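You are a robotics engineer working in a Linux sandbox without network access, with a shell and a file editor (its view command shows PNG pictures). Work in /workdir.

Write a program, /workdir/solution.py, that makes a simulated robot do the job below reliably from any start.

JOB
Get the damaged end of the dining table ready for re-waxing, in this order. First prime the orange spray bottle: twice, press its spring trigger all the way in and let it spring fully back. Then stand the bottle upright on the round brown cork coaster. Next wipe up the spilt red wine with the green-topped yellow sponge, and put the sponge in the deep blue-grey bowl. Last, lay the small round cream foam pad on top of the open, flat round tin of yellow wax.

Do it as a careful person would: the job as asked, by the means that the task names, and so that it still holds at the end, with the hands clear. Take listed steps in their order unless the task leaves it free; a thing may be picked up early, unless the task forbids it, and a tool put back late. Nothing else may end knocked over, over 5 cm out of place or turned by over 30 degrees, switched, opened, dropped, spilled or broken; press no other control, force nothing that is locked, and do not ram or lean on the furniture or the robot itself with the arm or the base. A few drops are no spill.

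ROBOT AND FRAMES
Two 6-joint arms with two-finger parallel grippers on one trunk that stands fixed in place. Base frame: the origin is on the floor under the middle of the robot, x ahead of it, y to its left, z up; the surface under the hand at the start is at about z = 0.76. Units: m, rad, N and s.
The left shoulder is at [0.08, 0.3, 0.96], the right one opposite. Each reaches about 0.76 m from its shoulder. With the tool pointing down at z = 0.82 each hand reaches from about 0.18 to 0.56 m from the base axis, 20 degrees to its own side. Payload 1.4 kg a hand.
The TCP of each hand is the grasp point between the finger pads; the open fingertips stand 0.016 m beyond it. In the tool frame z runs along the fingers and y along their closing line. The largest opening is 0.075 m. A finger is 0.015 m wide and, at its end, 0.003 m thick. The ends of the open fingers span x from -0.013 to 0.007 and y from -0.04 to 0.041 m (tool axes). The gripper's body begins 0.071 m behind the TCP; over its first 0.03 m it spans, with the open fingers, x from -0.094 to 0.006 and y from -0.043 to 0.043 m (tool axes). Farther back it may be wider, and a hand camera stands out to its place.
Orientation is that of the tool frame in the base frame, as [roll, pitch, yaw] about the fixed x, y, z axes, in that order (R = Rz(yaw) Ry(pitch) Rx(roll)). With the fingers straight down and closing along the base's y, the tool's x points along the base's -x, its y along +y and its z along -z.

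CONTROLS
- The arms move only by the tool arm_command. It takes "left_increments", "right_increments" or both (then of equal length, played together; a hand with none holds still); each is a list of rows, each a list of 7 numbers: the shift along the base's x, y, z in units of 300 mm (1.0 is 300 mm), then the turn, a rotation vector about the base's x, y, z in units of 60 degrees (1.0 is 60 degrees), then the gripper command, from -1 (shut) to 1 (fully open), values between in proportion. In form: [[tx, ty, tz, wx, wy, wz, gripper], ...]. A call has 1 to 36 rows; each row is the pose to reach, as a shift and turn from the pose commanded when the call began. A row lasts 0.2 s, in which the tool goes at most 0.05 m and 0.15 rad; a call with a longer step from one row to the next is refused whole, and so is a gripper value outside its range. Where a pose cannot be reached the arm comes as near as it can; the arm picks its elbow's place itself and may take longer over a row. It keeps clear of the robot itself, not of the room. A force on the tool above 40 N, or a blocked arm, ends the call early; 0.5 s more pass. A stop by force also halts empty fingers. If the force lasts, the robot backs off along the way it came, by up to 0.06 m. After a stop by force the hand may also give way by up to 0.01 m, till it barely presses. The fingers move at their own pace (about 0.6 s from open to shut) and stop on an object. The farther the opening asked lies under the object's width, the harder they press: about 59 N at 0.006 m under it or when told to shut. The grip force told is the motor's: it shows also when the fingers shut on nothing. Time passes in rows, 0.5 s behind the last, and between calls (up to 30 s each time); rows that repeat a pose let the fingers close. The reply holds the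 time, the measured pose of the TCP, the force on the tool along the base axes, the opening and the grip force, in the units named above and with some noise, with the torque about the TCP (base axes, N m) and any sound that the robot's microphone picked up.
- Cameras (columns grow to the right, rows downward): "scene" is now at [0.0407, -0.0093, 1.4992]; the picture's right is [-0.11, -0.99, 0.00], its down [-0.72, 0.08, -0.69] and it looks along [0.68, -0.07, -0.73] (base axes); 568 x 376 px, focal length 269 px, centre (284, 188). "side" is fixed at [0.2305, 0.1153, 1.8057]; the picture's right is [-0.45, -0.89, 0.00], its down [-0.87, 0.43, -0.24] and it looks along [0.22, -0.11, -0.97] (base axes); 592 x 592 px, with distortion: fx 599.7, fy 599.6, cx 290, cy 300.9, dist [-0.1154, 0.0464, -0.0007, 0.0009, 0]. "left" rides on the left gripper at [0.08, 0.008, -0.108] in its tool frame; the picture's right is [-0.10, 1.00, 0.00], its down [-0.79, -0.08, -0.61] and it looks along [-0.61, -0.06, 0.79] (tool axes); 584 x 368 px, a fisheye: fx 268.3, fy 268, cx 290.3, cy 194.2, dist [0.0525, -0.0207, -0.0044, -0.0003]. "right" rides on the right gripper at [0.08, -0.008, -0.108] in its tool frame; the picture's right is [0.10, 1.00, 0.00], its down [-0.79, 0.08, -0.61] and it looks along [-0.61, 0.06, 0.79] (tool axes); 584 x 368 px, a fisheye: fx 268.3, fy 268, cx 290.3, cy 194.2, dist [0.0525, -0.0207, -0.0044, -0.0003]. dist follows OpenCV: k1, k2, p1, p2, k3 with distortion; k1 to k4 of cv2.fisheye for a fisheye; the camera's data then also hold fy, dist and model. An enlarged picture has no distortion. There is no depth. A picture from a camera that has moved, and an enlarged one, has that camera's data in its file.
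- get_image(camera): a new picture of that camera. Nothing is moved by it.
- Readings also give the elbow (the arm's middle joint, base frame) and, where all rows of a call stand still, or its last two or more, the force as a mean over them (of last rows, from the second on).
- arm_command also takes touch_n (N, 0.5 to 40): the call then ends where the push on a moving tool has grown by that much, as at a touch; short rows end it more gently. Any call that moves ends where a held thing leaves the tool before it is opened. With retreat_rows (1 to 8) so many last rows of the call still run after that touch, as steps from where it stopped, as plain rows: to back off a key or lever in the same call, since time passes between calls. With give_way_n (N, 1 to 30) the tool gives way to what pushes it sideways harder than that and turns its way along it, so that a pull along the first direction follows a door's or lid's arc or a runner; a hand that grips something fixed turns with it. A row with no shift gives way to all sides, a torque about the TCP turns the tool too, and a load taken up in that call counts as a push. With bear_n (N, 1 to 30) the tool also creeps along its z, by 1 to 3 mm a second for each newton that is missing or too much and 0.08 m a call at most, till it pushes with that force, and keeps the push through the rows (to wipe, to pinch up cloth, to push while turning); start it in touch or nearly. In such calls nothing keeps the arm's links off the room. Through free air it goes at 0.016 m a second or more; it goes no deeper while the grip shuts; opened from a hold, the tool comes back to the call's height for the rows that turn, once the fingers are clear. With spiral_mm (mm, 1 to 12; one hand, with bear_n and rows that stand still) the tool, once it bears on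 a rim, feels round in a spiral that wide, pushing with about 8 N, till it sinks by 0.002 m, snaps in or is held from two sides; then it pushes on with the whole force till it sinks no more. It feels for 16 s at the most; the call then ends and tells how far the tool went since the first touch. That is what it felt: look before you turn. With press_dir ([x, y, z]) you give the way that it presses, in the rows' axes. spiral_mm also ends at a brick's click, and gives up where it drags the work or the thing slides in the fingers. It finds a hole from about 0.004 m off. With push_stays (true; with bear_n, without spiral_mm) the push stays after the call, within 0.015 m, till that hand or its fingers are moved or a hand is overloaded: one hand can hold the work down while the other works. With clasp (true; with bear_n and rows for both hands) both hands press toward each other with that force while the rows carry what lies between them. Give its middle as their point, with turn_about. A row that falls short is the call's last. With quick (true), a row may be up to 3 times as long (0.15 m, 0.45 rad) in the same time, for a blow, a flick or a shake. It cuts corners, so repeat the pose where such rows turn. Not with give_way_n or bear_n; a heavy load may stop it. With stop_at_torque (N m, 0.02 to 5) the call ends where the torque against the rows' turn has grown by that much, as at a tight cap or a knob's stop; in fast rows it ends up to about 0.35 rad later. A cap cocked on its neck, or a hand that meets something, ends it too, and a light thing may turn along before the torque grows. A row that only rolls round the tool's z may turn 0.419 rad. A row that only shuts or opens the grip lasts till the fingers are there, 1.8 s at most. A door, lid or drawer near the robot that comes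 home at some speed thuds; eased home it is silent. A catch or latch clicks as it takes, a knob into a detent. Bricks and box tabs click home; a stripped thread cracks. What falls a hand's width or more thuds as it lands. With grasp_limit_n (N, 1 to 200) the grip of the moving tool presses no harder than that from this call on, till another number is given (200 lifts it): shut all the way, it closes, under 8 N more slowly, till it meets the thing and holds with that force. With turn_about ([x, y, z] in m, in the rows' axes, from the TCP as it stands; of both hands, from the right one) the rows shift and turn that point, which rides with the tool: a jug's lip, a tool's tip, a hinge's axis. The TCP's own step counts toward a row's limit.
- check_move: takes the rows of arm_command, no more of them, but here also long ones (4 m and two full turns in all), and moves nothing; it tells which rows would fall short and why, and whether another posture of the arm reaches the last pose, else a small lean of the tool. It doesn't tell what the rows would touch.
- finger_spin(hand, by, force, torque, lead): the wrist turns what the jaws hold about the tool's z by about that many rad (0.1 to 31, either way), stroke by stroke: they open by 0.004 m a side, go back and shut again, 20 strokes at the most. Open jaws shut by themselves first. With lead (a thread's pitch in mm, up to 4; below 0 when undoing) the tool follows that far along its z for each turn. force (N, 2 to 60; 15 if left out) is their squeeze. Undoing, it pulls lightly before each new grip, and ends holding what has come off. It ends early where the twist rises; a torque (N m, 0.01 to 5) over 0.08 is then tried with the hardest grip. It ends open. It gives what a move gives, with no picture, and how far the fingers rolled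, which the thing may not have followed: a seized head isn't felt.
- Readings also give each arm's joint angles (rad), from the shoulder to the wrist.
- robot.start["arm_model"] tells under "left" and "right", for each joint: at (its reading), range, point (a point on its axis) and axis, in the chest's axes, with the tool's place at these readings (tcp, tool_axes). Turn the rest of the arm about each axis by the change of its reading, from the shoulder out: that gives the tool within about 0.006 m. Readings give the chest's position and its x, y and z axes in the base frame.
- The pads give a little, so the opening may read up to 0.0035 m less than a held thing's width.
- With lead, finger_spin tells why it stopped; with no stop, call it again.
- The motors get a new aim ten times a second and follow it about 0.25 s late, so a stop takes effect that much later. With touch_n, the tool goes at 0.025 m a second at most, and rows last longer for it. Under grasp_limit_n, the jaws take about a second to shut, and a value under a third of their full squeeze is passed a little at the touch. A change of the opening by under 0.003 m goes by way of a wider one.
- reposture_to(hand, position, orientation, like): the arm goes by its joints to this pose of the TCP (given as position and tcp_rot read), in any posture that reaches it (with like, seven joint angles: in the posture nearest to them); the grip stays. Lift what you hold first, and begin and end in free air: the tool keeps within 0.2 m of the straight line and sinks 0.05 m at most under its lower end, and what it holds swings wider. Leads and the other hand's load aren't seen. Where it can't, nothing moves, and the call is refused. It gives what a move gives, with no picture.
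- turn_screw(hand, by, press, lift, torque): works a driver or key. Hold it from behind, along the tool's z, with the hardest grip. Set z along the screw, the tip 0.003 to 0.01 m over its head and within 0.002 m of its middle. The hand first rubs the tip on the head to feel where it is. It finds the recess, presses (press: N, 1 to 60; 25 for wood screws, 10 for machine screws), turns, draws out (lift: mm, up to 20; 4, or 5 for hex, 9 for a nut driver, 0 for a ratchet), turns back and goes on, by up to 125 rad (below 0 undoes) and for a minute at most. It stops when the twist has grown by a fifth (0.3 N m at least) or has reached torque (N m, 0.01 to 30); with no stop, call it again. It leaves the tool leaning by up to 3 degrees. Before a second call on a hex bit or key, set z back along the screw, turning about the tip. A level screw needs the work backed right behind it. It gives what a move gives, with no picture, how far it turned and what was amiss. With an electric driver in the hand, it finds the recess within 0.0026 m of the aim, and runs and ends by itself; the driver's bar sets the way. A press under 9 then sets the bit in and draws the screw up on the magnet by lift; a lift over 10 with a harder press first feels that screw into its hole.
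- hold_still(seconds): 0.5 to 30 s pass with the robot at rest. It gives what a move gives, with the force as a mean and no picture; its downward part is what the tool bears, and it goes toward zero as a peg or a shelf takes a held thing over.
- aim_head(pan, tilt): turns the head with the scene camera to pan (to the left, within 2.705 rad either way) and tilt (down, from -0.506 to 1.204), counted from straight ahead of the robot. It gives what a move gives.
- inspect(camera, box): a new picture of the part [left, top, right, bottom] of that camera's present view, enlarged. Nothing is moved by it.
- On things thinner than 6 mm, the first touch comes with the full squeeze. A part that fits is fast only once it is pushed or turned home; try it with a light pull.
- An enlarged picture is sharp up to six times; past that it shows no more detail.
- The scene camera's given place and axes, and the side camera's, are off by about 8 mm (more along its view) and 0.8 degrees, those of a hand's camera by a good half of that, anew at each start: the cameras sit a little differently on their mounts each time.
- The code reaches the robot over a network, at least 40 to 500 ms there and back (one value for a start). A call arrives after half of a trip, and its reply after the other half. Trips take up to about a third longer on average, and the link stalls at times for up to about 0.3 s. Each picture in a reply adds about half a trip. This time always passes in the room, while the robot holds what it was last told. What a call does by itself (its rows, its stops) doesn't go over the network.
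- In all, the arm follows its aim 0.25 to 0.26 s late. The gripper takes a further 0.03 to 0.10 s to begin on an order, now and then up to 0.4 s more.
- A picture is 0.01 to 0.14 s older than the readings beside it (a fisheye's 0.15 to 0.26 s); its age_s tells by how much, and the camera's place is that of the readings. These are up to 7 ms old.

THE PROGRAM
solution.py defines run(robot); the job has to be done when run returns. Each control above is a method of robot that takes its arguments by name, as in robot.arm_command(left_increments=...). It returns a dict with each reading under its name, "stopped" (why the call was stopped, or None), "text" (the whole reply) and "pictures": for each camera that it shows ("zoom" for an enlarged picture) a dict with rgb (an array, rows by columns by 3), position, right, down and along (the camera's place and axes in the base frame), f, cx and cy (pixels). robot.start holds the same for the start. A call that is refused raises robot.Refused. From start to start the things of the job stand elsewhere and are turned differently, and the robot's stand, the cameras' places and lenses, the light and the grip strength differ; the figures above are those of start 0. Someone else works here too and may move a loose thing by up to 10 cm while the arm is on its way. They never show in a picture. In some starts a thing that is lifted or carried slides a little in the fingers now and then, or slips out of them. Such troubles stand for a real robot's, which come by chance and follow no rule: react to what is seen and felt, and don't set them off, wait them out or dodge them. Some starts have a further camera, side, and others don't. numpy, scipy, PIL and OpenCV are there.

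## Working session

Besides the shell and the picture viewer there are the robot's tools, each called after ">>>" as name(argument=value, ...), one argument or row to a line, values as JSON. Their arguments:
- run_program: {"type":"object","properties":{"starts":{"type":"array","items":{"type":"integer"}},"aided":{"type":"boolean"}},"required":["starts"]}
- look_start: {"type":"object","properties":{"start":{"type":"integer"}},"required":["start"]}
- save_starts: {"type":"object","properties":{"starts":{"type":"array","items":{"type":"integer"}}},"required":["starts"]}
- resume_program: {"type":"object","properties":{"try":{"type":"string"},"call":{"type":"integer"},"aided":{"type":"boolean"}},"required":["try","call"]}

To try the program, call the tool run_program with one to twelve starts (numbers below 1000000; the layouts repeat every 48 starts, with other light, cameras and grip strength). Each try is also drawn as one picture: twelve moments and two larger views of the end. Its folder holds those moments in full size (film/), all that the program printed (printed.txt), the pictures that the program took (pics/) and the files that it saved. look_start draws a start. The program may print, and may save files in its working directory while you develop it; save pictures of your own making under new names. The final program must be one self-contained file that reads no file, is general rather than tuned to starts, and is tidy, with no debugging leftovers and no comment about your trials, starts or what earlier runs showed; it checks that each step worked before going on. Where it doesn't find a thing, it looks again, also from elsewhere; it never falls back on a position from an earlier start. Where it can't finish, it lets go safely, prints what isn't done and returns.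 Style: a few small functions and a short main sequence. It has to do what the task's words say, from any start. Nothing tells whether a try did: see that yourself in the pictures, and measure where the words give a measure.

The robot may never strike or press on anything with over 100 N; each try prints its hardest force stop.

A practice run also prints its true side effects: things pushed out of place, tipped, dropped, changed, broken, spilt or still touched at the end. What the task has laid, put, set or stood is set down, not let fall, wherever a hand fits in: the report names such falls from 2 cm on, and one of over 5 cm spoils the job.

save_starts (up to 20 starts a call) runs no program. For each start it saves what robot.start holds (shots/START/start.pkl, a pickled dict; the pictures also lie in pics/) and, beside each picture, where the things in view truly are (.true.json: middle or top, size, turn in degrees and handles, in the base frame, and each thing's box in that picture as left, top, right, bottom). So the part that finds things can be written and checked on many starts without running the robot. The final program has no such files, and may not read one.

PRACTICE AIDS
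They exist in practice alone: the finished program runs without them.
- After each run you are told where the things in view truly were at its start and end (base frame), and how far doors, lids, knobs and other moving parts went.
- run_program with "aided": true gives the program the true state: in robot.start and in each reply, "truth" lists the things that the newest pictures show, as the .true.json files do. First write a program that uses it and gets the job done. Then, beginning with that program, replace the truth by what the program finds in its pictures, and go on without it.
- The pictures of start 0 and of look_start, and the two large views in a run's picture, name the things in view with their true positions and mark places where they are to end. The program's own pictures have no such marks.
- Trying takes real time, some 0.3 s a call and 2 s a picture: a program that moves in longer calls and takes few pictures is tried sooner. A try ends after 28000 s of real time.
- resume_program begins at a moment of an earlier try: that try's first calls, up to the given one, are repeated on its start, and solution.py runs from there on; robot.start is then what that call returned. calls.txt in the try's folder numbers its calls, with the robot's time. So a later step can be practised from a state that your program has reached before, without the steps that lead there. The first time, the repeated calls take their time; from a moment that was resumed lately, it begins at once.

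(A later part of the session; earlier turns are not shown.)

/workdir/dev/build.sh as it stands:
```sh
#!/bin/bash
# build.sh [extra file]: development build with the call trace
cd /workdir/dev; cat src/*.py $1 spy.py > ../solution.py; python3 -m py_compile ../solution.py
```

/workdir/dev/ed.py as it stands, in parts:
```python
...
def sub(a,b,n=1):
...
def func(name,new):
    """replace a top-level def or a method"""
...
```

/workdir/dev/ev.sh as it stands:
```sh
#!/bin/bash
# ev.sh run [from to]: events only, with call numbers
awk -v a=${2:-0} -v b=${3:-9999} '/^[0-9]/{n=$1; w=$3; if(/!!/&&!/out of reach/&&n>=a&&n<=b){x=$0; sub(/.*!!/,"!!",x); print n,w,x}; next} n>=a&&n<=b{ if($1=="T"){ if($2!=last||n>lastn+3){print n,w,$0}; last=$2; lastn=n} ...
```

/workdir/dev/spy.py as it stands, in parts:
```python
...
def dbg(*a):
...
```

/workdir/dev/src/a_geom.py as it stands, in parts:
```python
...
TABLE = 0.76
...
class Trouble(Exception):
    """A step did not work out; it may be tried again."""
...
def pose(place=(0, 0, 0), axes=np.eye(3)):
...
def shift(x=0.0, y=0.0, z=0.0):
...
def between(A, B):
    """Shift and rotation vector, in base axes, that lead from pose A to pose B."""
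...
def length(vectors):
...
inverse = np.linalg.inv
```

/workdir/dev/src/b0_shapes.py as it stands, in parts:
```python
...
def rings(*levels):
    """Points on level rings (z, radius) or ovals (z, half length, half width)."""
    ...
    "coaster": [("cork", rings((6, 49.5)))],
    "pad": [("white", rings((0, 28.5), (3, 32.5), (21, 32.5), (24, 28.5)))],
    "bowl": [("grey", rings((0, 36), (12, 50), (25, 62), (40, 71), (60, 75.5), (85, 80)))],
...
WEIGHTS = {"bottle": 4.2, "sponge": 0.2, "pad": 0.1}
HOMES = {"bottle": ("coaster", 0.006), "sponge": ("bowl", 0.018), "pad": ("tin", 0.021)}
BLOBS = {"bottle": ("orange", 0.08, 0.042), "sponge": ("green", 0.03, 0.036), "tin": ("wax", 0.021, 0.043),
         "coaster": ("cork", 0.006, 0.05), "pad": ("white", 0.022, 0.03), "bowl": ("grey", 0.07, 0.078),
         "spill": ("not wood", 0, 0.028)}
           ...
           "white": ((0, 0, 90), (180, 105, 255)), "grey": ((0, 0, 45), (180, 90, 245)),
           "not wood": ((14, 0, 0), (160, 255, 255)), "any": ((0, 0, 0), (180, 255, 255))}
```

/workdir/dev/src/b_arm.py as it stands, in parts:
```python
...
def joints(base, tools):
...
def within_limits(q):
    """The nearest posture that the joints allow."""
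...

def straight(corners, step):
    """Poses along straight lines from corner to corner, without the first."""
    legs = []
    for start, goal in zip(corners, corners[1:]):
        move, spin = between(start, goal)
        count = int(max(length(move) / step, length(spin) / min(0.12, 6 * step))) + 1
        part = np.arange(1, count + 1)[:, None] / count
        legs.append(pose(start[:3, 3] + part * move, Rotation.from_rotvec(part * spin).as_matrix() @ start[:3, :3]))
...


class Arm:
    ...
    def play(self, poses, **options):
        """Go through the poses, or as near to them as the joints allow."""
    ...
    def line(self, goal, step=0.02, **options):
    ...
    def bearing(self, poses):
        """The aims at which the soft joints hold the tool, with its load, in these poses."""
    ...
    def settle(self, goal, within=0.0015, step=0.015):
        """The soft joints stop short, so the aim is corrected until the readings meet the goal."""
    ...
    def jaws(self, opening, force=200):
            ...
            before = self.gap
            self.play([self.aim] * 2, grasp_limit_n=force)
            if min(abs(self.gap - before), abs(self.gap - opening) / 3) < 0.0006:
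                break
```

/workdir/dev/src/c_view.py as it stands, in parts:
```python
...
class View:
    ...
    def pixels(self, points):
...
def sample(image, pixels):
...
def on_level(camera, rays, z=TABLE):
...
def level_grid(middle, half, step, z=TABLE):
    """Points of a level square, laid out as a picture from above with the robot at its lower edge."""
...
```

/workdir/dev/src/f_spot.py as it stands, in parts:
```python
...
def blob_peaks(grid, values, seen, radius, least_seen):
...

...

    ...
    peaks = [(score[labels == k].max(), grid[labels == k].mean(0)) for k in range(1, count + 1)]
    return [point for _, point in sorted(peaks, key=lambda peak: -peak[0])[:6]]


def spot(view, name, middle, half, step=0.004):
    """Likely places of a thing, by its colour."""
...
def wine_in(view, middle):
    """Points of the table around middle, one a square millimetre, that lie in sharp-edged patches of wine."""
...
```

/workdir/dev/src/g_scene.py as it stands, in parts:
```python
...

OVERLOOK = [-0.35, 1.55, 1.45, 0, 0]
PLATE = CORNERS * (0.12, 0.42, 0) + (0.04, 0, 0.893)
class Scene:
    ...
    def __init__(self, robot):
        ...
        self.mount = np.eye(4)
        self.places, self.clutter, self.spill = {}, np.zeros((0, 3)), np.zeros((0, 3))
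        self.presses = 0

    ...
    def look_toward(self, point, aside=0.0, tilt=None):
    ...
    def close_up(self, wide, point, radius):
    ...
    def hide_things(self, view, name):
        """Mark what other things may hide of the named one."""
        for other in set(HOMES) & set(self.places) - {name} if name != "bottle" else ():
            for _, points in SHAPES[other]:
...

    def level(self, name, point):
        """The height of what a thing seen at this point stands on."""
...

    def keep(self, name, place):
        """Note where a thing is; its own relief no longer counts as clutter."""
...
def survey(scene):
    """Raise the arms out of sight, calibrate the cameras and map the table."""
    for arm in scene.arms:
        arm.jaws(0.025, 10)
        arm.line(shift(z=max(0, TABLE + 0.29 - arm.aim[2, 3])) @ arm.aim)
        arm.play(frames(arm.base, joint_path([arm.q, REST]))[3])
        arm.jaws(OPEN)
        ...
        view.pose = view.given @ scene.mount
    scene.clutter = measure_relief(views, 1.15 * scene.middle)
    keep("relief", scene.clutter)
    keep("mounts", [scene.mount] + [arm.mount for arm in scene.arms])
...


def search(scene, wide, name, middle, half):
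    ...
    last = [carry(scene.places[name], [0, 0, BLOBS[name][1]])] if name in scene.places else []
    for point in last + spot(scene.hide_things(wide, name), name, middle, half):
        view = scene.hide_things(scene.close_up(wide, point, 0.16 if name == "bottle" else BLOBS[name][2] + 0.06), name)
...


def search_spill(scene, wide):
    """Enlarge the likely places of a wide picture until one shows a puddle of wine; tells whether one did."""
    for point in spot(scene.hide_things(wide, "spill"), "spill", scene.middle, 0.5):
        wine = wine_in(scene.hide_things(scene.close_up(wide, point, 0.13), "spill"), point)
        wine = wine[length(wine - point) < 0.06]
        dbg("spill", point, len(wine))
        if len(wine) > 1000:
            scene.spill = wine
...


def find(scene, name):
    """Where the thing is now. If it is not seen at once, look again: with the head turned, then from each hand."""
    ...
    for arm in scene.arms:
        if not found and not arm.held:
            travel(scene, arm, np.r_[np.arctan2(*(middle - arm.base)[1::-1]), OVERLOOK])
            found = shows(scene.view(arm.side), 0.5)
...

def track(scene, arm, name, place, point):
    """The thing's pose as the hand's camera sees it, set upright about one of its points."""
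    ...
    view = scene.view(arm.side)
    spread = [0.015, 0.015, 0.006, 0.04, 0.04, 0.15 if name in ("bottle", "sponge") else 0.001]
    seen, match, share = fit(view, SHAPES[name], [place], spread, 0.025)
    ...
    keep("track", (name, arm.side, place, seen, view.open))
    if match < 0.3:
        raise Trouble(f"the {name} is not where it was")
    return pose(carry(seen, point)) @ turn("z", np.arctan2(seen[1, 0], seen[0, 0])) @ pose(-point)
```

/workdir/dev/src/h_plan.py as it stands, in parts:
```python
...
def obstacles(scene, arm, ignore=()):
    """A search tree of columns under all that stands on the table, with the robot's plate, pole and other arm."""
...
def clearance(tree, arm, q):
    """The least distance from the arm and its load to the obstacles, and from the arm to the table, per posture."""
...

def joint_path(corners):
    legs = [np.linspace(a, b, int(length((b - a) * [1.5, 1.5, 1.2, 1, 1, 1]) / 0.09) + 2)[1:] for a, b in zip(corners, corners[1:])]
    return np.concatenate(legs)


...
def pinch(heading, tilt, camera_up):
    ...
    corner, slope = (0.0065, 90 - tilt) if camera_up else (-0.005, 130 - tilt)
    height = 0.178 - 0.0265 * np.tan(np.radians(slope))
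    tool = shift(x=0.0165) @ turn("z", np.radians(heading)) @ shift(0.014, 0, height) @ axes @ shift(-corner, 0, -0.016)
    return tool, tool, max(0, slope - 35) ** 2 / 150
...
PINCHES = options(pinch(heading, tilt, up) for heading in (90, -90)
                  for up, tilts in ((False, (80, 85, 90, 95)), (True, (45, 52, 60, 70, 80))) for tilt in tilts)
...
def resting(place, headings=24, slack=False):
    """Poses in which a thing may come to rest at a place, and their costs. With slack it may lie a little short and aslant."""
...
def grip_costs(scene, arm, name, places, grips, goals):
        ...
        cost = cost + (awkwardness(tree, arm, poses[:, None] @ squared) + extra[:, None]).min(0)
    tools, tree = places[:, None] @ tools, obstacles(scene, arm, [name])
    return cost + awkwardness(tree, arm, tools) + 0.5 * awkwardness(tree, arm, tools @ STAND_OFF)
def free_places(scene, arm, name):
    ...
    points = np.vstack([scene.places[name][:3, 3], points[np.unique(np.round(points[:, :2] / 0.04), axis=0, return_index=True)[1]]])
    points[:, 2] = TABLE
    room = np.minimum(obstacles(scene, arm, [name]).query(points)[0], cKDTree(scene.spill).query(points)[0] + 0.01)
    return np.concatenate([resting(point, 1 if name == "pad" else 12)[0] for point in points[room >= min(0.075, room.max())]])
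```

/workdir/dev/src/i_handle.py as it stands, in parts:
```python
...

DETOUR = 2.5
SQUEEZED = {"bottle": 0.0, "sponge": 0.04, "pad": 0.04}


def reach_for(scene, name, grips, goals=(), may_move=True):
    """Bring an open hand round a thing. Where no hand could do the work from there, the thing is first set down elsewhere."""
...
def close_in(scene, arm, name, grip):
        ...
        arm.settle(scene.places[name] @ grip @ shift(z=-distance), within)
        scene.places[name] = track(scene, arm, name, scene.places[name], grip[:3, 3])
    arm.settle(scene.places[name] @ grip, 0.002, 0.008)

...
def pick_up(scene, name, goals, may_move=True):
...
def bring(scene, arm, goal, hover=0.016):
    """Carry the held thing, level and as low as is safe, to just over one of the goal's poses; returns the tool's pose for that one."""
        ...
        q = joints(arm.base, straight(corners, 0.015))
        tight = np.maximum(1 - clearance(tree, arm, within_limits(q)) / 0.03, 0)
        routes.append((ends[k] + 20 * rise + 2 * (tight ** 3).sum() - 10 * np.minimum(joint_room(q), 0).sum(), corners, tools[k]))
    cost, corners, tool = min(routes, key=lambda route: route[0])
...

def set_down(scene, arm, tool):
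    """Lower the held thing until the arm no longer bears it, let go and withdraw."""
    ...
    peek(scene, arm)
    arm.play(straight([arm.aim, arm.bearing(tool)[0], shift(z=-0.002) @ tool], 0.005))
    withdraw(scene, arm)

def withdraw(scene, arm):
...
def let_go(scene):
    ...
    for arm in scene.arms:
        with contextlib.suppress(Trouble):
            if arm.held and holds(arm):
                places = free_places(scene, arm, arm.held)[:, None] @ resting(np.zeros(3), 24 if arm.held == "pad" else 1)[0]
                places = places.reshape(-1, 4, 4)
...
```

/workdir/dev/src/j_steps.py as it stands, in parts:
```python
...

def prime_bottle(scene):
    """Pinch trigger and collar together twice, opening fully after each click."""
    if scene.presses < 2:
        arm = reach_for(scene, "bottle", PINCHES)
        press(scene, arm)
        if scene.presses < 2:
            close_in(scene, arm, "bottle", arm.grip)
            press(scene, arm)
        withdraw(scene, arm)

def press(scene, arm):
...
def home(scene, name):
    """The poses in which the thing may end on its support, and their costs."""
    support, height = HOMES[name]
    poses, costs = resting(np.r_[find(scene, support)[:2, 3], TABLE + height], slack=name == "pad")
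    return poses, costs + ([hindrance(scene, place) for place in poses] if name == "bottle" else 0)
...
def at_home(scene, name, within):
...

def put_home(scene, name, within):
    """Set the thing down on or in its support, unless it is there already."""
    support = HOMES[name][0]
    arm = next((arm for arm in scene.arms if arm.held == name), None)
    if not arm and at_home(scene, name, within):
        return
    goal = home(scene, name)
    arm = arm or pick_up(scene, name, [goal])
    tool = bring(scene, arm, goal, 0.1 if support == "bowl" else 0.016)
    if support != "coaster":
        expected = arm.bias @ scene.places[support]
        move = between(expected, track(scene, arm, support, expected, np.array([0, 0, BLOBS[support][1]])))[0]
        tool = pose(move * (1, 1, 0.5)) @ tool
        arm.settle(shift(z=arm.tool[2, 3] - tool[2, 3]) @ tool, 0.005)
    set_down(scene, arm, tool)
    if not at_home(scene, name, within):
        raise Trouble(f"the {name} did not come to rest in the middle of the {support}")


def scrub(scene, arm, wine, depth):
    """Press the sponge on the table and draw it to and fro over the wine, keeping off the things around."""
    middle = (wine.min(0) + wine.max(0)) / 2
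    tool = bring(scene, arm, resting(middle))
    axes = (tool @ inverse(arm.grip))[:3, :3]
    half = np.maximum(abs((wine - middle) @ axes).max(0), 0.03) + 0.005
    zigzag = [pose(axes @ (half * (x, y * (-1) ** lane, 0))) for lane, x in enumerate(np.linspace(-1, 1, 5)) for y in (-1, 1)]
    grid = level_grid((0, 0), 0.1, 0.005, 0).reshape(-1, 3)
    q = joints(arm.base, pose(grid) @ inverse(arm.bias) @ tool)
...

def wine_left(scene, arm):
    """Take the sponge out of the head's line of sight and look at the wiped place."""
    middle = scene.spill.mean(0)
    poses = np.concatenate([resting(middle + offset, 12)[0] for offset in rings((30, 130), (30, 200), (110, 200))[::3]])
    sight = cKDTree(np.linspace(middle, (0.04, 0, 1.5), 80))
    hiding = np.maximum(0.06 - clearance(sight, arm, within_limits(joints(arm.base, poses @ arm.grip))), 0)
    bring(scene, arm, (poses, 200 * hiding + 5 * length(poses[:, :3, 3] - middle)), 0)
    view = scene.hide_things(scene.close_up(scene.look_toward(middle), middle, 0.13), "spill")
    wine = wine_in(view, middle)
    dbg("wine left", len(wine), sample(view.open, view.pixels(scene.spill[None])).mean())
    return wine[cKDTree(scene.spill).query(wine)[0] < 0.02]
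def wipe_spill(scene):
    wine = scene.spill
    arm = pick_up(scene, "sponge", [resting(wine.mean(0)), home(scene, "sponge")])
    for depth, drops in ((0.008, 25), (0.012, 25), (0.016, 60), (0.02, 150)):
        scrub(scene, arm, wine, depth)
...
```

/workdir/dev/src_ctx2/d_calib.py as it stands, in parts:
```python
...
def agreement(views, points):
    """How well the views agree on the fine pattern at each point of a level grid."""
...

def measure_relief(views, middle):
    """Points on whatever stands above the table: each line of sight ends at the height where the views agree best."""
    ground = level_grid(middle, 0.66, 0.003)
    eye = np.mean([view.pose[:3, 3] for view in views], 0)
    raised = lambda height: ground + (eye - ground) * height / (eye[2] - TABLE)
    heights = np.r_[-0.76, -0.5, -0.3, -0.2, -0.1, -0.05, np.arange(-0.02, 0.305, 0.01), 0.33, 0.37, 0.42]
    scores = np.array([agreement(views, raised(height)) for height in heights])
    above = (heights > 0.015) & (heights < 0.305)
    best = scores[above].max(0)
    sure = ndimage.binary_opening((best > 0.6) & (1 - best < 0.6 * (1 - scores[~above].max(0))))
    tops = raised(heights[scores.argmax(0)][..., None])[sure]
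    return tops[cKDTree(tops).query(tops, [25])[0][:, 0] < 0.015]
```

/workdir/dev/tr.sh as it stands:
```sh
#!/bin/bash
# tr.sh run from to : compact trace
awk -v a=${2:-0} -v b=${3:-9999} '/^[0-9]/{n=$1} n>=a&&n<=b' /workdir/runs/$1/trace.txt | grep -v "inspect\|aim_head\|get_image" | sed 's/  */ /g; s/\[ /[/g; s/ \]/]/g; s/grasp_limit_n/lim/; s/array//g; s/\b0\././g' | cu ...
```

View /workdir/dev/m.png

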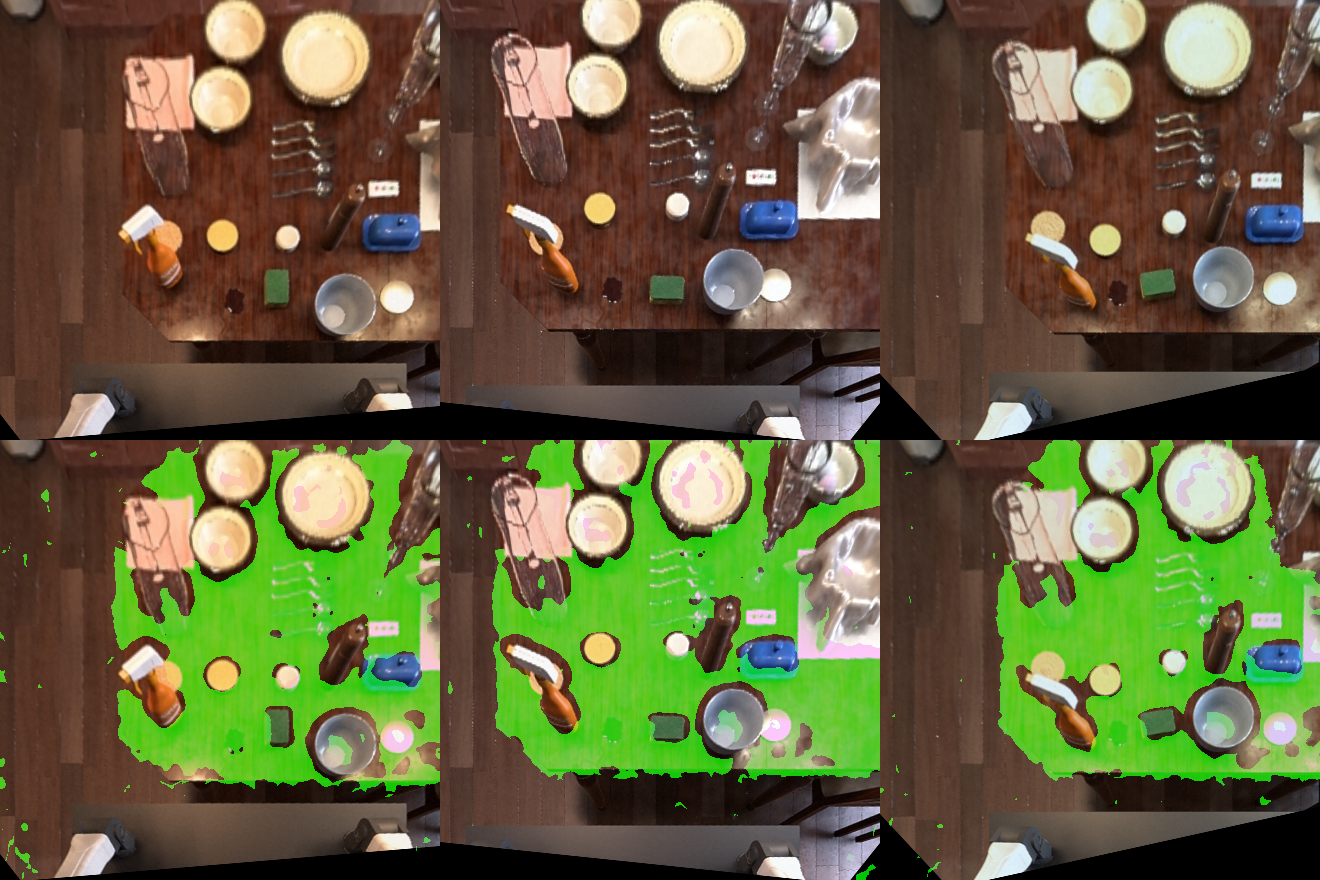

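```bash
cd /workdir/dev; python3 - <<'EOF'
from ed import *
func('measure_relief','''
def measure_relief(views, middle):
    """The table's outline, and points on what stands above it: each line of sight ends at the height where the views agree best."""
    ground = level_grid(middle, 0.66, 0.003)
    eye = np.mean([view.pose[:3, 3] for view in views], 0)
    raised = lambda height: ground + (eye - ground) * height / (eye[2] - TABLE)
    heights = np.r_[-0.76, -0.5, -0.3, -0.2, -0.1, -0.05, np.arange(-0.02, 0.305, 0.01), 0.33, 0.37, 0.42]
    scores = np.array([agreement(views, raised(height)) for height in heights])
    level, _ = ndimage.label(ndimage.binary_opening(abs(heights[ndimage.uniform_filter(scores, (1, 9, 9)).argmax(0)]) < 0.015, iterations=3))
    table = ground[(level > 0) & (np.bincount(level.ravel())[level] > 1000)]
    above = (heights > 0.015) & (heights < 0.305)
    best = scores[above].max(0)
    sure = ndimage.binary_opening((best > 0.6) & (1 - best < 0.6 * (1 - scores[~above].max(0))))
    tops = raised(heights[scores.argmax(0)][..., None])[sure]
    return cv2.convexHull(np.float32(table[:, :2])), tops[cKDTree(tops).query(tops, [25])[0][:, 0] < 0.015]
''')
sub('''    scene.clutter = measure_relief(views, 1.15 * scene.middle)
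    keep("relief", scene.clutter)''','''    scene.table, scene.clutter = measure_relief(views, 1.15 * scene.middle)
    keep("relief", scene.clutter)
    keep("table", scene.table)''')
sub('self.places, self.clutter, self.spill = {}, np.zeros((0, 3)), np.zeros((0, 3))','self.table, self.places, self.clutter, self.spill = None, {}, np.zeros((0, 3)), np.zeros((0, 3))')
sub('''    def level(self, name, point):''','''    def on_table(self, point, margin=0.03):
        return cv2.pointPolygonTest(self.table, point[:2].tolist(), True) > margin

    def level(self, name, point):''')
sub('for point in last + spot(scene.hide_things(wide, name), name, middle, half):','for point in filter(scene.on_table, last + spot(scene.hide_things(wide, name), name, middle, half)):')
sub('''    for point in spot(scene.hide_things(wide, "spill"), "spill", scene.middle, 0.5):
''','''    screened = cKDTree(on_level(pose(wide.pose[:3, 3]), scene.clutter - wide.pose[:3, 3]))
    for point in filter(scene.on_table, spot(scene.hide_things(wide, "spill"), "spill", scene.middle, 0.5)):
''')
sub('if len(wine) > 1000:','if len(wine) > 1000 and screened.query(point)[0] > 0.02:')
sub('key=lambda peak: -peak[0])[:6]]','key=lambda peak: -peak[0])[:8]]')
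sub('''        if not found and not arm.held:
            travel''','''        if not found and arm.held:
            found = shows(scene.view(arm.side), 0.35)
        elif not found:
            travel''')
sub('''    for arm in scene.arms:
        if not found and arm.held:''','''    for arm in sorted(scene.arms, key=lambda arm: not arm.held):
        if not found and arm.held:''')
# eased motion
func('straight','''
def eased(count):
    """Fractions of a way that start and end gently."""
    t = np.arange(1, count + 1)[:, None] / count
    return t * t * (3 - 2 * t)


def straight(corners, step):
    """Poses along straight lines from corner to corner, without the first."""
    legs = []
    for start, goal in zip(corners, corners[1:]):
        move, spin = between(start, goal)
        steps = max(length(move) / step, length(spin) / min(0.14, 6 * step))
        part = eased(1 if steps < 1 else int(1.5 * steps) + 1)
        legs.append(pose(start[:3, 3] + part * move, Rotation.from_rotvec(part * spin).as_matrix() @ start[:3, :3]))
    return np.concatenate(legs)
''')
func('joint_path','''
def joint_path(corners):
    return np.concatenate([a + (b - a) * eased(int(length((b - a) * [1.5, 1.5, 1.2, 1, 1, 1]) / 0.09) + 1) for a, b in zip(corners, corners[1:])])
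''')
sub('within_limits(q)) / 0.03, 0)','within_limits(q)) / 0.045, 0)')
sub('20 * rise + 2 * (tight ** 3).sum()','15 * rise + 2 * (tight ** 3).sum()')
sub('0.1 if support == "bowl" else 0.016','HOVER[name]')
sub('DETOUR = 2.5\n','DETOUR = 2.5\nHOVER = {"bottle": 0.016, "sponge": 0.115, "pad": 0.025}\n')
sub('("bowl", 0.018)','("bowl", 0.021)')
sub('''    arm.play(straight([arm.aim, arm.bearing(tool)[0], shift(z=-0.002) @ tool], 0.005))
''','''    if arm.held == "bottle":
        arm.play(straight([arm.aim, arm.bearing(tool)[0], tool], 0.006))
    else:
        arm.line(shift(z=0.003 + tool[2, 3] - arm.tool[2, 3]) @ arm.aim, 0.005)
''')
sub('''            self.play([self.aim] * 2, grasp_limit_n=force)
''','''            with contextlib.suppress(Trouble):
                self.play([self.aim] * 2, grasp_limit_n=force)
''')
func('prime_bottle','''
def prime_bottle(scene):
    """Pinch trigger and collar together twice, opening fully after each click."""
    if scene.presses < 2:
        arm = reach_for(scene, "bottle", PINCHES)
        while scene.presses < 2:
            press(scene, arm)
        withdraw(scene, arm)
''')
sub('0.15 if name in ("bottle", "sponge") else 0.001]','0.04 if name in ("bottle", "sponge") else 0.001]')
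sub('"pad": [("white",','"pad": [("cream",'); sub('"pad": ("white",','"pad": ("cream",')
sub('''"not wood": ((14''','''"cream": ((0, 0, 110), (180, 150, 255)), "not wood": ((14''')
sub('height = 0.178 - 0.0265 * np.tan','height = 0.178 - 0.031 * np.tan'); sub('shift(0.014, 0, height)','shift(0.019, 0, height)')
sub('tools, tree = places[:, None] @ tools, obstacles(scene, arm, [name])','tools, tree = places[:, None] @ tools, tree if places[0, 2, 3] > TABLE + 0.01 else obstacles(scene, arm, [name])')
sub('''    points[:, 2] = TABLE
''','''    points = np.array([(*point[:2], TABLE) for point in points if scene.on_table(point, 0.06)])
''')
func('put_home','''
def put_home(scene, name, within):
    """Set the thing down on or in its support, unless it is there already."""
    arm = next((arm for arm in scene.arms if arm.held == name), None)
    if not arm and at_home(scene, name, within):
        return
    arm = arm or pick_up(scene, name, [home(scene, name)])
    set_down(scene, arm, hover_home(scene, arm))
    if not at_home(scene, name, within):
        raise Trouble(f"the {name} did not come to rest in the middle of the {HOMES[name][0]}")


def hover_home(scene, arm):
    """Hold the thing over its support, following that if it has been moved; returns the tool's pose for setting it down."""
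    support = HOMES[arm.held][0]
    for _ in range(3):
        tool = bring(scene, arm, home(scene, arm.held), HOVER[arm.held])
        expected = arm.bias @ scene.places[support]
        seen = expected if support == "coaster" else track(scene, arm, support, expected, np.array([0, 0, BLOBS[support][1]]))
        if seen is not None:
            tool = pose(between(expected, seen)[0] * (1, 1, 0.5)) @ tool
            arm.settle(shift(z=HOVER[arm.held]) @ tool, 0.008)
            return tool
        step_aside(scene, arm, expected[:3, 3])
        find(scene, support)
    raise Trouble(f"the {support} is not where it was seen")
''')
sub('np.r_[find(scene, support)[:2, 3], TABLE + height]','np.r_[scene.places[support][:2, 3], TABLE + height]')
sub('''    wine = scene.spill
    arm = pick''','''    wine = scene.spill
    find(scene, "bowl")
    arm = pick''')
sub('''    if match < 0.3:
        raise Trouble(f"the {name} is not where it was")
''','''    if match < 0.3:
        return None
''')
sub('''        scene.places[name] = track(scene, arm, name, scene.places[name], grip[:3, 3])
''','''        seen = track(scene, arm, name, scene.places[name], grip[:3, 3])
        if seen is None:
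            raise Trouble(f"the {name} is no longer where it was seen")
        scene.places[name] = seen
''')
func('wine_left','''
def wine_left(scene, arm):
    """Take the sponge aside and look at the wiped place."""
    middle = scene.spill.mean(0)
    step_aside(scene, arm, middle)
    view = scene.hide_things(scene.close_up(scene.look_toward(middle), middle, 0.13), "spill")
    wine = wine_in(view, middle)
    dbg("wine left", len(wine), sample(view.open, view.pixels(scene.spill[None])).mean())
    return wine[cKDTree(scene.spill).query(wine)[0] < 0.02]
''')
sub('''def set_down(''','''def step_aside(scene, arm, point):
    """Carry the held thing out of the head's line of sight to the point."""
    over = np.r_[point[:2], (arm.tool @ inverse(arm.grip))[2, 3]]
    poses = np.concatenate([resting(over + offset, 12)[0] for offset in rings((10, 130), (10, 200), (100, 200))[::3]])
    sight = cKDTree(np.linspace(point, HEAD, 80))
    hiding = np.maximum(0.06 - clearance(sight, arm, within_limits(joints(arm.base, poses @ arm.grip))), 0)
    bring(scene, arm, (poses, 200 * hiding + 5 * length(poses[:, :3, 3] - over)), 0)


def set_down(''')
sub('OVERLOOK = [','HEAD = (0.04, 0, 1.5)\nOVERLOOK = [')
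sub('''set(HOMES) & set(self.places) - {name} if''','''set(HOMES) & set(self.places) - {name, *(arm.held for arm in self.arms)} if''')
EOF
./build.sh
```

```text
(no output)
```

>>> run_program(
  starts=[1,5,30,32,35,40],
  aided=true,
)

```text
start 1: the program ran to its end; ended at 364 s after 232 calls; force stops 0; side effects: sponge was laid on the spill, not wiped over it; picture: runs/012_start1/film.png
truly, at the start (base frame, m): small spray bottle trigger middle [0.368, -0.003, 0.94], turned to -0.0 degrees (shut 0.0, open 20.0); small spray bottle middle [0.394, -0.018, 0.872], turned -30.0 degrees; coaster top [0.586, 0.108, 0.766], turned -110.0 degrees; sponge middle [0.623, -0.035, 0.776]; slop bowl middle [0.655, -0.277, 0.803], turned -37.0 degrees; round foam wax pad middle [0.688, 0.028, 0.772]; furniture wax tin middle [0.752, 0.141, 0.771], turned -143.0 degrees; water jug middle [0.672, 0.332, 0.865], turned 65.0 degrees; coaster middle [0.586, 0.108, 0.763], turned -110.0 degrees
truly, at the end (base frame, m): small spray bottle trigger middle [0.558, 0.139, 0.946], turned to -0.0 degrees (shut 0.0, open 20.0); small spray bottle middle [0.579, 0.116, 0.878], turned -47.0 degrees; coaster top [0.586, 0.108, 0.766], turned -110.0 degrees; sponge middle [0.658, -0.275, 0.814]; slop bowl middle [0.656, -0.275, 0.803], turned -32.0 degrees; round foam wax pad middle [0.688, 0.028, 0.772]; furniture wax tin middle [0.752, 0.141, 0.771], turned -143.0 degrees
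truly, parts that move: small spray bottle trigger turns from 0 (shut) to 20 (open) degrees: -0 at the start, -0 to 20 on the way, -0 at the end
Trying to wipe up the wine: the right arm was stopped: stopped in row 8 (right hand): the held thing left the tool; the commanded pose is now the measured one
Trying to wipe up the wine: the sponge was not found
Trying to wipe up the wine: the sponge was not found
Trying to wipe up the wine: the sponge was not found
Trying to wipe up the wine: the sponge was not found
Not done: wipe up the wine; put the sponge in the bowl; lay the pad on the tin

start 5: the program ran to its end; ended at 440 s after 263 calls; force stops 0; side effects: coaster was pushed out of place; picture: runs/012_start5/film.png
truly, at the start (base frame, m): small spray bottle trigger middle [0.436, 0.208, 0.94], turned to -0.0 degrees (shut 0.0, open 20.0); small spray bottle middle [0.456, 0.185, 0.872], turned -51.0 degrees; coaster top [0.719, 0.219, 0.766], turned -121.0 degrees; sponge middle [0.499, -0.095, 0.776]; slop bowl middle [0.478, -0.247, 0.803], turned 97.0 degrees; round foam wax pad middle [0.742, -0.141, 0.772]; furniture wax tin middle [0.679, 0.027, 0.771], turned -147.0 degrees; wax tin lid middle [0.53, -0.42, 0.764], turned 180.0 degrees; pepper mill middle [0.695, -0.22, 0.85], turned -180.0 degrees; butter dish lid middle [0.715, -0.4, 0.796], turned -90.0 degrees; butter dish middle [0.715, -0.4, 0.768], turned -90.0 degrees; coaster middle [0.719, 0.219, 0.763], turned -121.0 degrees; salt shaker middle [0.755, -0.24, 0.804], turned -180.0 degrees
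truly, at the end (base frame, m): small spray bottle trigger middle [0.738, 0.247, 0.946], turned to -0.0 degrees (shut 0.0, open 20.0); small spray bottle middle [0.768, 0.255, 0.878], turned 15.0 degrees; coaster top [0.784, 0.248, 0.766], turned -112.0 degrees; sponge middle [0.478, -0.245, 0.796]; slop bowl middle [0.478, -0.247, 0.803], turned 97.0 degrees; round foam wax pad middle [0.679, 0.029, 0.792]; furniture wax tin middle [0.679, 0.027, 0.771], turned -147.0 degrees
truly, parts that move: small spray bottle trigger turns from 0 (shut) to 20 (open) degrees: -0 at the start, -0 to 20 on the way, -0 at the end; remote off button slides from 0 (shut) to 2 (open) mm: -0 at the start, -0 to -0 on the way, -0 at the end; remote dim button slides from 0 (shut) to 2 (open) mm: -0 at the start, -0 to -0 on the way, -0 at the end
Trying to stand the bottle on the coaster: the bottle did not come to rest in the middle of the coaster
Trying to lay the pad on the tin: the pad is not held well
The job is done.

start 30: the program ran to its end; ended at 414 s after 259 calls; force stops 0; side effects: spray tipped; spray was dropped, not set down; sponge was laid on the spill, not wiped over it; small spray bottle was let fall 35 cm into its place; picture: runs/012_start30/film.png
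truly, at the start (base frame, m): small spray bottle trigger middle [0.41, 0.191, 0.94], turned to -0.0 degrees (shut 0.0, open 20.0); small spray bottle middle [0.437, 0.204, 0.872], turned 26.0 degrees; coaster top [0.618, 0.271, 0.766], turned -92.0 degrees; sponge middle [0.532, -0.082, 0.776]; slop bowl middle [0.38, -0.248, 0.803], turned -166.0 degrees; round foam wax pad middle [0.723, 0.012, 0.772]; furniture wax tin middle [0.593, 0.104, 0.771], turned 51.0 degrees; wax tin lid middle [0.43, -0.42, 0.764], turned 180.0 degrees; pepper mill middle [0.595, -0.22, 0.85], turned -180.0 degrees; butter dish lid middle [0.615, -0.4, 0.796], turned -90.0 degrees; butter dish middle [0.615, -0.4, 0.768], turned -90.0 degrees; salt shaker middle [0.655, -0.24, 0.804], turned -180.0 degrees; coaster middle [0.618, 0.271, 0.763], turned -92.0 degrees; candle remote middle [0.75, -0.38, 0.764], turned -180.0 degrees; soup spoon middle [0.74, -0.14, 0.769], turned -88.0 degrees; soup spoon middle [0.8, -0.14, 0.769], turned -90.0 degrees
truly, at the end (base frame, m): small spray bottle trigger middle [0.601, 0.197, 0.78], turned to -0.0 degrees (shut 0.0, open 20.0); small spray bottle middle [0.536, 0.16, 0.784], turned 145.0 degrees; coaster top [0.629, 0.277, 0.766], turned -97.0 degrees; sponge middle [0.532, -0.082, 0.776]; slop bowl middle [0.38, -0.248, 0.803], turned -166.0 degrees; round foam wax pad middle [0.723, 0.012, 0.772]; furniture wax tin middle [0.593, 0.104, 0.771], turned 51.0 degrees
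truly, parts that move: small spray bottle trigger turns from 0 (shut) to 20 (open) degrees: -0 at the start, -0 to 20 on the way, -0 at the end
Trying to stand the bottle on the coaster: the bottle was not found
Trying to stand the bottle on the coaster: the bottle was not found
Trying to stand the bottle on the coaster: the bottle was not found
Trying to stand the bottle on the coaster: the bottle was not found
Trying to stand the bottle on the coaster: the bottle was not found
Not done: stand the bottle on the coaster; find the spill; wipe up the wine; put the sponge in the bowl; lay the pad on the tin

start 32: the program ran to its end; ended at 441 s after 247 calls; force stops 0; side effects: spray tipped; spray was dropped, not set down; sponge was laid on the spill, not wiped over it; small spray bottle was let fall 24 cm into its place; picture: runs/012_start32/film.png
truly, at the start (base frame, m): small spray bottle trigger middle [0.359, -0.055, 0.94], turned to -0.0 degrees (shut 0.0, open 20.0); small spray bottle middle [0.348, -0.027, 0.872], turned 113.0 degrees; coaster top [0.453, 0.207, 0.766], turned -100.0 degrees; sponge middle [0.496, -0.209, 0.776]; slop bowl middle [0.612, -0.305, 0.803], turned 39.0 degrees; round foam wax pad middle [0.658, -0.083, 0.772]; furniture wax tin middle [0.733, 0.124, 0.771], turned -34.0 degrees; coaster middle [0.453, 0.207, 0.763], turned -100.0 degrees; water jug middle [0.601, 0.332, 0.865], turned 65.0 degrees; pepper mill middle [0.788, -0.159, 0.85], turned -135.0 degrees; folded napkin middle [0.747, 0.513, 0.762], its own corners [[0.747, 0.655, 0.761], [0.742, 0.651, 0.762], [0.749, 0.646, 0.763], [0.752, 0.647, 0.764]], 26% lying open; wax tin lid middle [0.813, -0.417, 0.764], turned -135.0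 degrees; soup bowl middle [0.827, 0.332, 0.783], turned -95.0 degrees
truly, at the end (base frame, m): small spray bottle trigger middle [0.474, 0.267, 0.778], turned to -0.0 degrees (shut 0.0, open 20.0); small spray bottle middle [0.429, 0.208, 0.787], turned 167.0 degrees; coaster top [0.45, 0.206, 0.766], turned -99.0 degrees; sponge middle [0.496, -0.209, 0.776]; slop bowl middle [0.612, -0.305, 0.803], turned 39.0 degrees; round foam wax pad middle [0.658, -0.083, 0.772]; furniture wax tin middle [0.733, 0.124, 0.771], turned -34.0 degrees
truly, parts that move: small spray bottle trigger turns from 0 (shut) to 20 (open) degrees: -0 at the start, -0 to 20 on the way, -0 at the end
Trying to stand the bottle on the coaster: the bottle was not found
Trying to stand the bottle on the coaster: the bottle was not found
Trying to stand the bottle on the coaster: the bottle was not found
Trying to stand the bottle on the coaster: the bottle was not found
Trying to stand the bottle on the coaster: the bottle was not found
Not done: stand the bottle on the coaster; find the spill; wipe up the wine; put the sponge in the bowl; lay the pad on the tin

start 35: the program ran to its end; ended at 506 s after 300 calls; force stops 0; side effects: spray tipped; picture: runs/012_start35/film.png
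truly, at the start (base frame, m): small spray bottle trigger middle [0.362, 0.208, 0.94], turned to -0.0 degrees (shut 0.0, open 20.0); small spray bottle middle [0.393, 0.209, 0.872], turned 4.0 degrees; coaster top [0.601, 0.154, 0.766], turned -108.0 degrees; sponge middle [0.593, -0.021, 0.776]; slop bowl middle [0.478, -0.193, 0.803], turned -144.0 degrees; round foam wax pad middle [0.699, -0.083, 0.772]; furniture wax tin middle [0.726, 0.146, 0.771], turned -174.0 degrees; wax tin lid middle [0.48, -0.37, 0.764], turned 180.0 degrees; coaster middle [0.601, 0.154, 0.763], turned -108.0 degrees; pepper mill middle [0.645, -0.17, 0.85], turned -180.0 degrees; butter dish lid middle [0.665, -0.35, 0.796], turned -90.0 degrees; butter dish middle [0.665, -0.35, 0.768], turned -90.0 degrees; salt shaker middle [0.705, -0.19, 0.804], turned -180.0 degrees; remote off button middle [0.8, -0.308, 0.77], slid to -0.0 (shut 0.0, open 0.002); candle remote middle [0.8, -0.33, 0.764], turned -180.0 degrees; soup spoon middle [0.79, -0.09, 0.769], turned -88.0 degrees
truly, at the end (base frame, m): small spray bottle trigger middle [0.62, 0.416, 0.776], turned to -0.0 degrees (shut 0.0, open 20.0); small spray bottle middle [0.602, 0.344, 0.782], turned -39.0 degrees; coaster top [0.601, 0.15, 0.766], turned -110.0 degrees; sponge middle [0.482, -0.196, 0.797]; slop bowl middle [0.478, -0.194, 0.803], turned -145.0 degrees; round foam wax pad middle [0.735, 0.138, 0.792]; furniture wax tin middle [0.726, 0.146, 0.771], turned -174.0 degrees
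truly, parts that move: small spray bottle trigger turns from 0 (shut) to 20 (open) degrees: -0 at the start, -0 to 20 on the way, -0 at the end; remote off button slides from 0 (shut) to 2 (open) mm: -0 at the start, -0 to -0 on the way, -0 at the end
Trying to lay the pad on the tin: the pad is not held well
Trying to lay the pad on the tin: the left arm was stopped: stopped in row 2 (left hand): the held thing left the tool; the commanded pose is now the measured one
The job is done.

start 40: the program ran to its end; ended at 484 s after 242 calls; force stops 0; side effects: none; picture: runs/012_start40/film.png
truly, at the start (base frame, m): small spray bottle trigger middle [0.363, -0.207, 0.94], turned to -0.0 degrees (shut 0.0, open 20.0); small spray bottle middle [0.347, -0.181, 0.872], turned 120.0 degrees; coaster top [0.519, -0.314, 0.766], turned 157.0 degrees; sponge middle [0.291, -0.44, 0.776]; slop bowl middle [0.075, -0.519, 0.803], turned 128.0 degrees; round foam wax pad middle [0.4, -0.527, 0.772]; furniture wax tin middle [0.44, -0.419, 0.771], turned 144.0 degrees; coaster middle [0.519, -0.314, 0.763], turned 157.0 degrees; water jug middle [0.721, -0.424, 0.865], turned -25.0 degrees; pepper mill middle [0.23, -0.612, 0.85], turned 135.0 degrees; soup spoon middle [0.389, -0.658, 0.769], turned -133.0 degrees; salt shaker middle [0.258, -0.668, 0.804], turned 135.0 degrees; soup spoon middle [0.431, -0.7, 0.769], turned -135.0 degrees
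truly, at the end (base frame, m): small spray bottle middle [0.52, -0.32, 0.878], turned 179.0 degrees; coaster top [0.519, -0.314, 0.766], turned 157.0 degrees; sponge middle [0.068, -0.525, 0.798]; slop bowl middle [0.075, -0.519, 0.803], turned 128.0 degrees; round foam wax pad middle [0.438, -0.415, 0.792]; furniture wax tin middle [0.44, -0.419, 0.771], turned 144.0 degrees
truly, parts that move: small spray bottle trigger turns from 0 (shut) to 20 (open) degrees: -0 at the start, -0 to 20 on the way, -0 at the end; remote off button slides from 0 (shut) to 2 (open) mm: -0 at the start, -0 to -0 on the way, -0 at the end; remote dim button slides from 0 (shut) to 2 (open) mm: -0 at the start, -0 to -0 on the way, -0 at the end
The job is done.
```

```bash
cd /workdir/dev; for r in 30 32; do n=$(./ev.sh 012_start$r | grep "grip bottle" | tail -1 | cut -d' ' -f1); ./tr.sh 012_start$r $n $((n+42)) 125 | grep -v "search\|close_in\|track" | cut -d' ' -f1,3- | sed 's/achieve>//; s/put_home>//; s/gap //'| head -42; echo; done
```

```text
 direct [1.186 .96]
 grip bottle right 12 [[.67 1.303 .995 -1.115 -1.34 .379]]
 travel 4 .016
41 prime_bottle>reach_for>travel R n36 d[85.8 416.8 -160.9] p[.397 .113 1.246] F[-7.6 -1.6 -2.1] .0751/.0 
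42 prime_bottle>reach_for>travel R n15 d[54.2 42.2 -336.] p[.453 .159 .915] F[.9 1.1 1.2] .0751/.0 
 bot [.437, .205, .872] 27.0 0
 bot [.437, .205, .873] 27.0 1
 bot [.437, .205, .873] 27.0 0
 bot [.438, .204, .872] 27.0 0
57 prime_bottle>press>jaws R n2 d[. -. -.] p[.42 .209 .918] F[1.4 1.6 .7] .0511/22.6 lim=26 !! ['heard: click']
 trig 20.0
 bot [.432, .201, .873] 28.0 1
58 prime_bottle>press>jaws R n2 d[. -. .] p[.42 .209 .918] F[1.8 .2 .] .0511/22.5 lim=26
 press .051 22.5 True
60 prime_bottle>press>jaws R n2 d[-. . .] p[.419 .208 .918] F[-4.1 -1.9 1.4] .0747/.2 lim=200
 trig -.0
 bot [.433, .201, .872] 28.0 0
61 prime_bottle>press>jaws R n2 d[. -. .] p[.419 .209 .918] F[-3. -2.3 .1] .0503/23.0 lim=26 !! ['heard: click']
 trig 20.0
 bot [.43, .2, .874] 28.0 2
62 prime_bottle>press>jaws R n2 d[-. . .] p[.419 .209 .918] F[-3.1 -1.4 .3] .0503/22.7 lim=26
 press .05 22.7 True
64 prime_bottle>press>jaws R n2 d[-. . .] p[.418 .208 .917] F[-3.3 -2.3 1.3] .0747/.2 lim=200
 trig -.0
 bot [.428, .199, .873] 28.0 2
65 prime_bottle>withdraw>jaws R n2 d[. . .] p[.418 .208 .917] F[-3.3 -1.9 .8] .0747/.5 lim=200
66 prime_bottle>withdraw>line R n7 d[22.2 -44.6 -4.6] p[.437 .168 .919] F[-2.1 1.2 1.9] .0744/.5 
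 bot [.434, .184, .874] 35.0 6
 travel 20 .013
67 prime_bottle>withdraw>travel R n36 d[-60.7 -337.8 539.5] p[.379 -.171 1.454] F[2.5 .8 2.9] .0744/.0 !! ['heard: 
 bot [.536, .16, .784] 145.0 92
 coa [.629, .277, .766] -97.0
68 prime_bottle>withdraw>travel R n14 d[-68.4 -127. -48.8] p[.312 -.298 1.406] F[.9 -.8 1.7] .0744/.1 

 direct [.032 2.499]
 grip bottle left 6 [[-1.233 .752 1.52 .953 -1.046 1.478]]
 travel 3 .014
53 prime_bottle>reach_for>travel L n36 d[79.4 -313.5 -171.7] p[.391 -.012 1.233] F[-2. 8. -6.4] .0745/.0 
54 prime_bottle>reach_for>travel L n27 d[-77.1 -36.7 -284.4] p[.313 -.051 .95] F[.4 8.6 .9] .0745/.1 
65 prime_bottle>press>jaws L n2 d[. . .] p[.369 -.023 .911] F[-.2 -.8 -.1] .0509/23.0 lim=26 !! ['heard: click']
 trig 20.0
 bot [.349, -.031, .873] 113.0 0
66 prime_bottle>press>jaws L n2 d[. -. .] p[.369 -.023 .911] F[-1.2 -.2 -.3] .0509/22.5 lim=26
 press .051 22.5 True
68 prime_bottle>press>jaws L n2 d[. -. .] p[.369 -.023 .912] F[.4 -1.4 -1.2] .0751/.5 lim=200
 trig -.0
 bot [.349, -.032, .872] 112.0 0
69 prime_bottle>press>jaws L n2 d[. -. .] p[.37 -.023 .914] F[.5 -2.3 .7] .0509/22.2 lim=26 !! ['heard: click']
 trig 20.0
 bot [.349, -.033, .874] 112.0 2
70 prime_bottle>press>jaws L n2 d[. . .] p[.37 -.023 .914] F[. -3.1 -.4] .0509/22.5 lim=26
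 press .051 22.5 True
72 prime_bottle>press>jaws L n2 d[-. . .] p[.37 -.024 .914] F[. .2 -1.5] .0751/.1 lim=200
 trig -.0
 bot [.349, -.035, .873] 112.0 1
73 prime_bottle>withdraw>jaws L n2 d[. -. .] p[.37 -.024 .914] F[.4 -1.4 -.8] .0751/.1 lim=200
74 prime_bottle>withdraw>line L n7 d[-40.3 -15.8 25.] p[.331 -.037 .933] F[.2 3.8 -2.6] .0751/.1 
 bot [.329, -.032, .873] 123.0 1
 travel 10 .01
75 prime_bottle>withdraw>travel L n36 d[114.3 209.4 308.2] p[.447 .169 1.251] F[1.6 -2.1 4.5] .0751/.1 !! ['heard: 
 bot [.429, .208, .787] 167.0 98
 coa [.45, .206, .766] -99.0
76 prime_bottle>withdraw>travel L n22 d[-134.5 129.3 150.7] p[.311 .301 1.403] F[.9 -2.4 2.2] .0751/.2 
 travel 0 .065
93 at_home>find>travel L n27 d[-103.8 -151. -282.8] p[.208 .148 1.119] F[.4 1.7 -1.3] .0751/.1 
 coa [.45, .206, .763] -99.0 0
```

```bash
cd /workdir/dev; ./ev.sh 012_start30 40 57 | grep track;  ./ev.sh 012_start32 50 65 | grep track; python3 pic.py 2 1 012_start30:63 012_start32:71; python3 trk.py 2 012_start30:48 012_start32:60; python3 -c "
import cv2,numpy as np
cv2.imwrite('m.png',np.vstack([cv2.imread('m.png'),cv2.imread('m1.png')]))"
```

```text
45 # track bottle [-.011 .002 .008] .709 .595
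50 # track bottle [.001 .001 .002] .596 .524
56 # track bottle [.013 .011 -.007] .769 .968
62 # track bottle [.003 -.001 -.002] .785 .985
```

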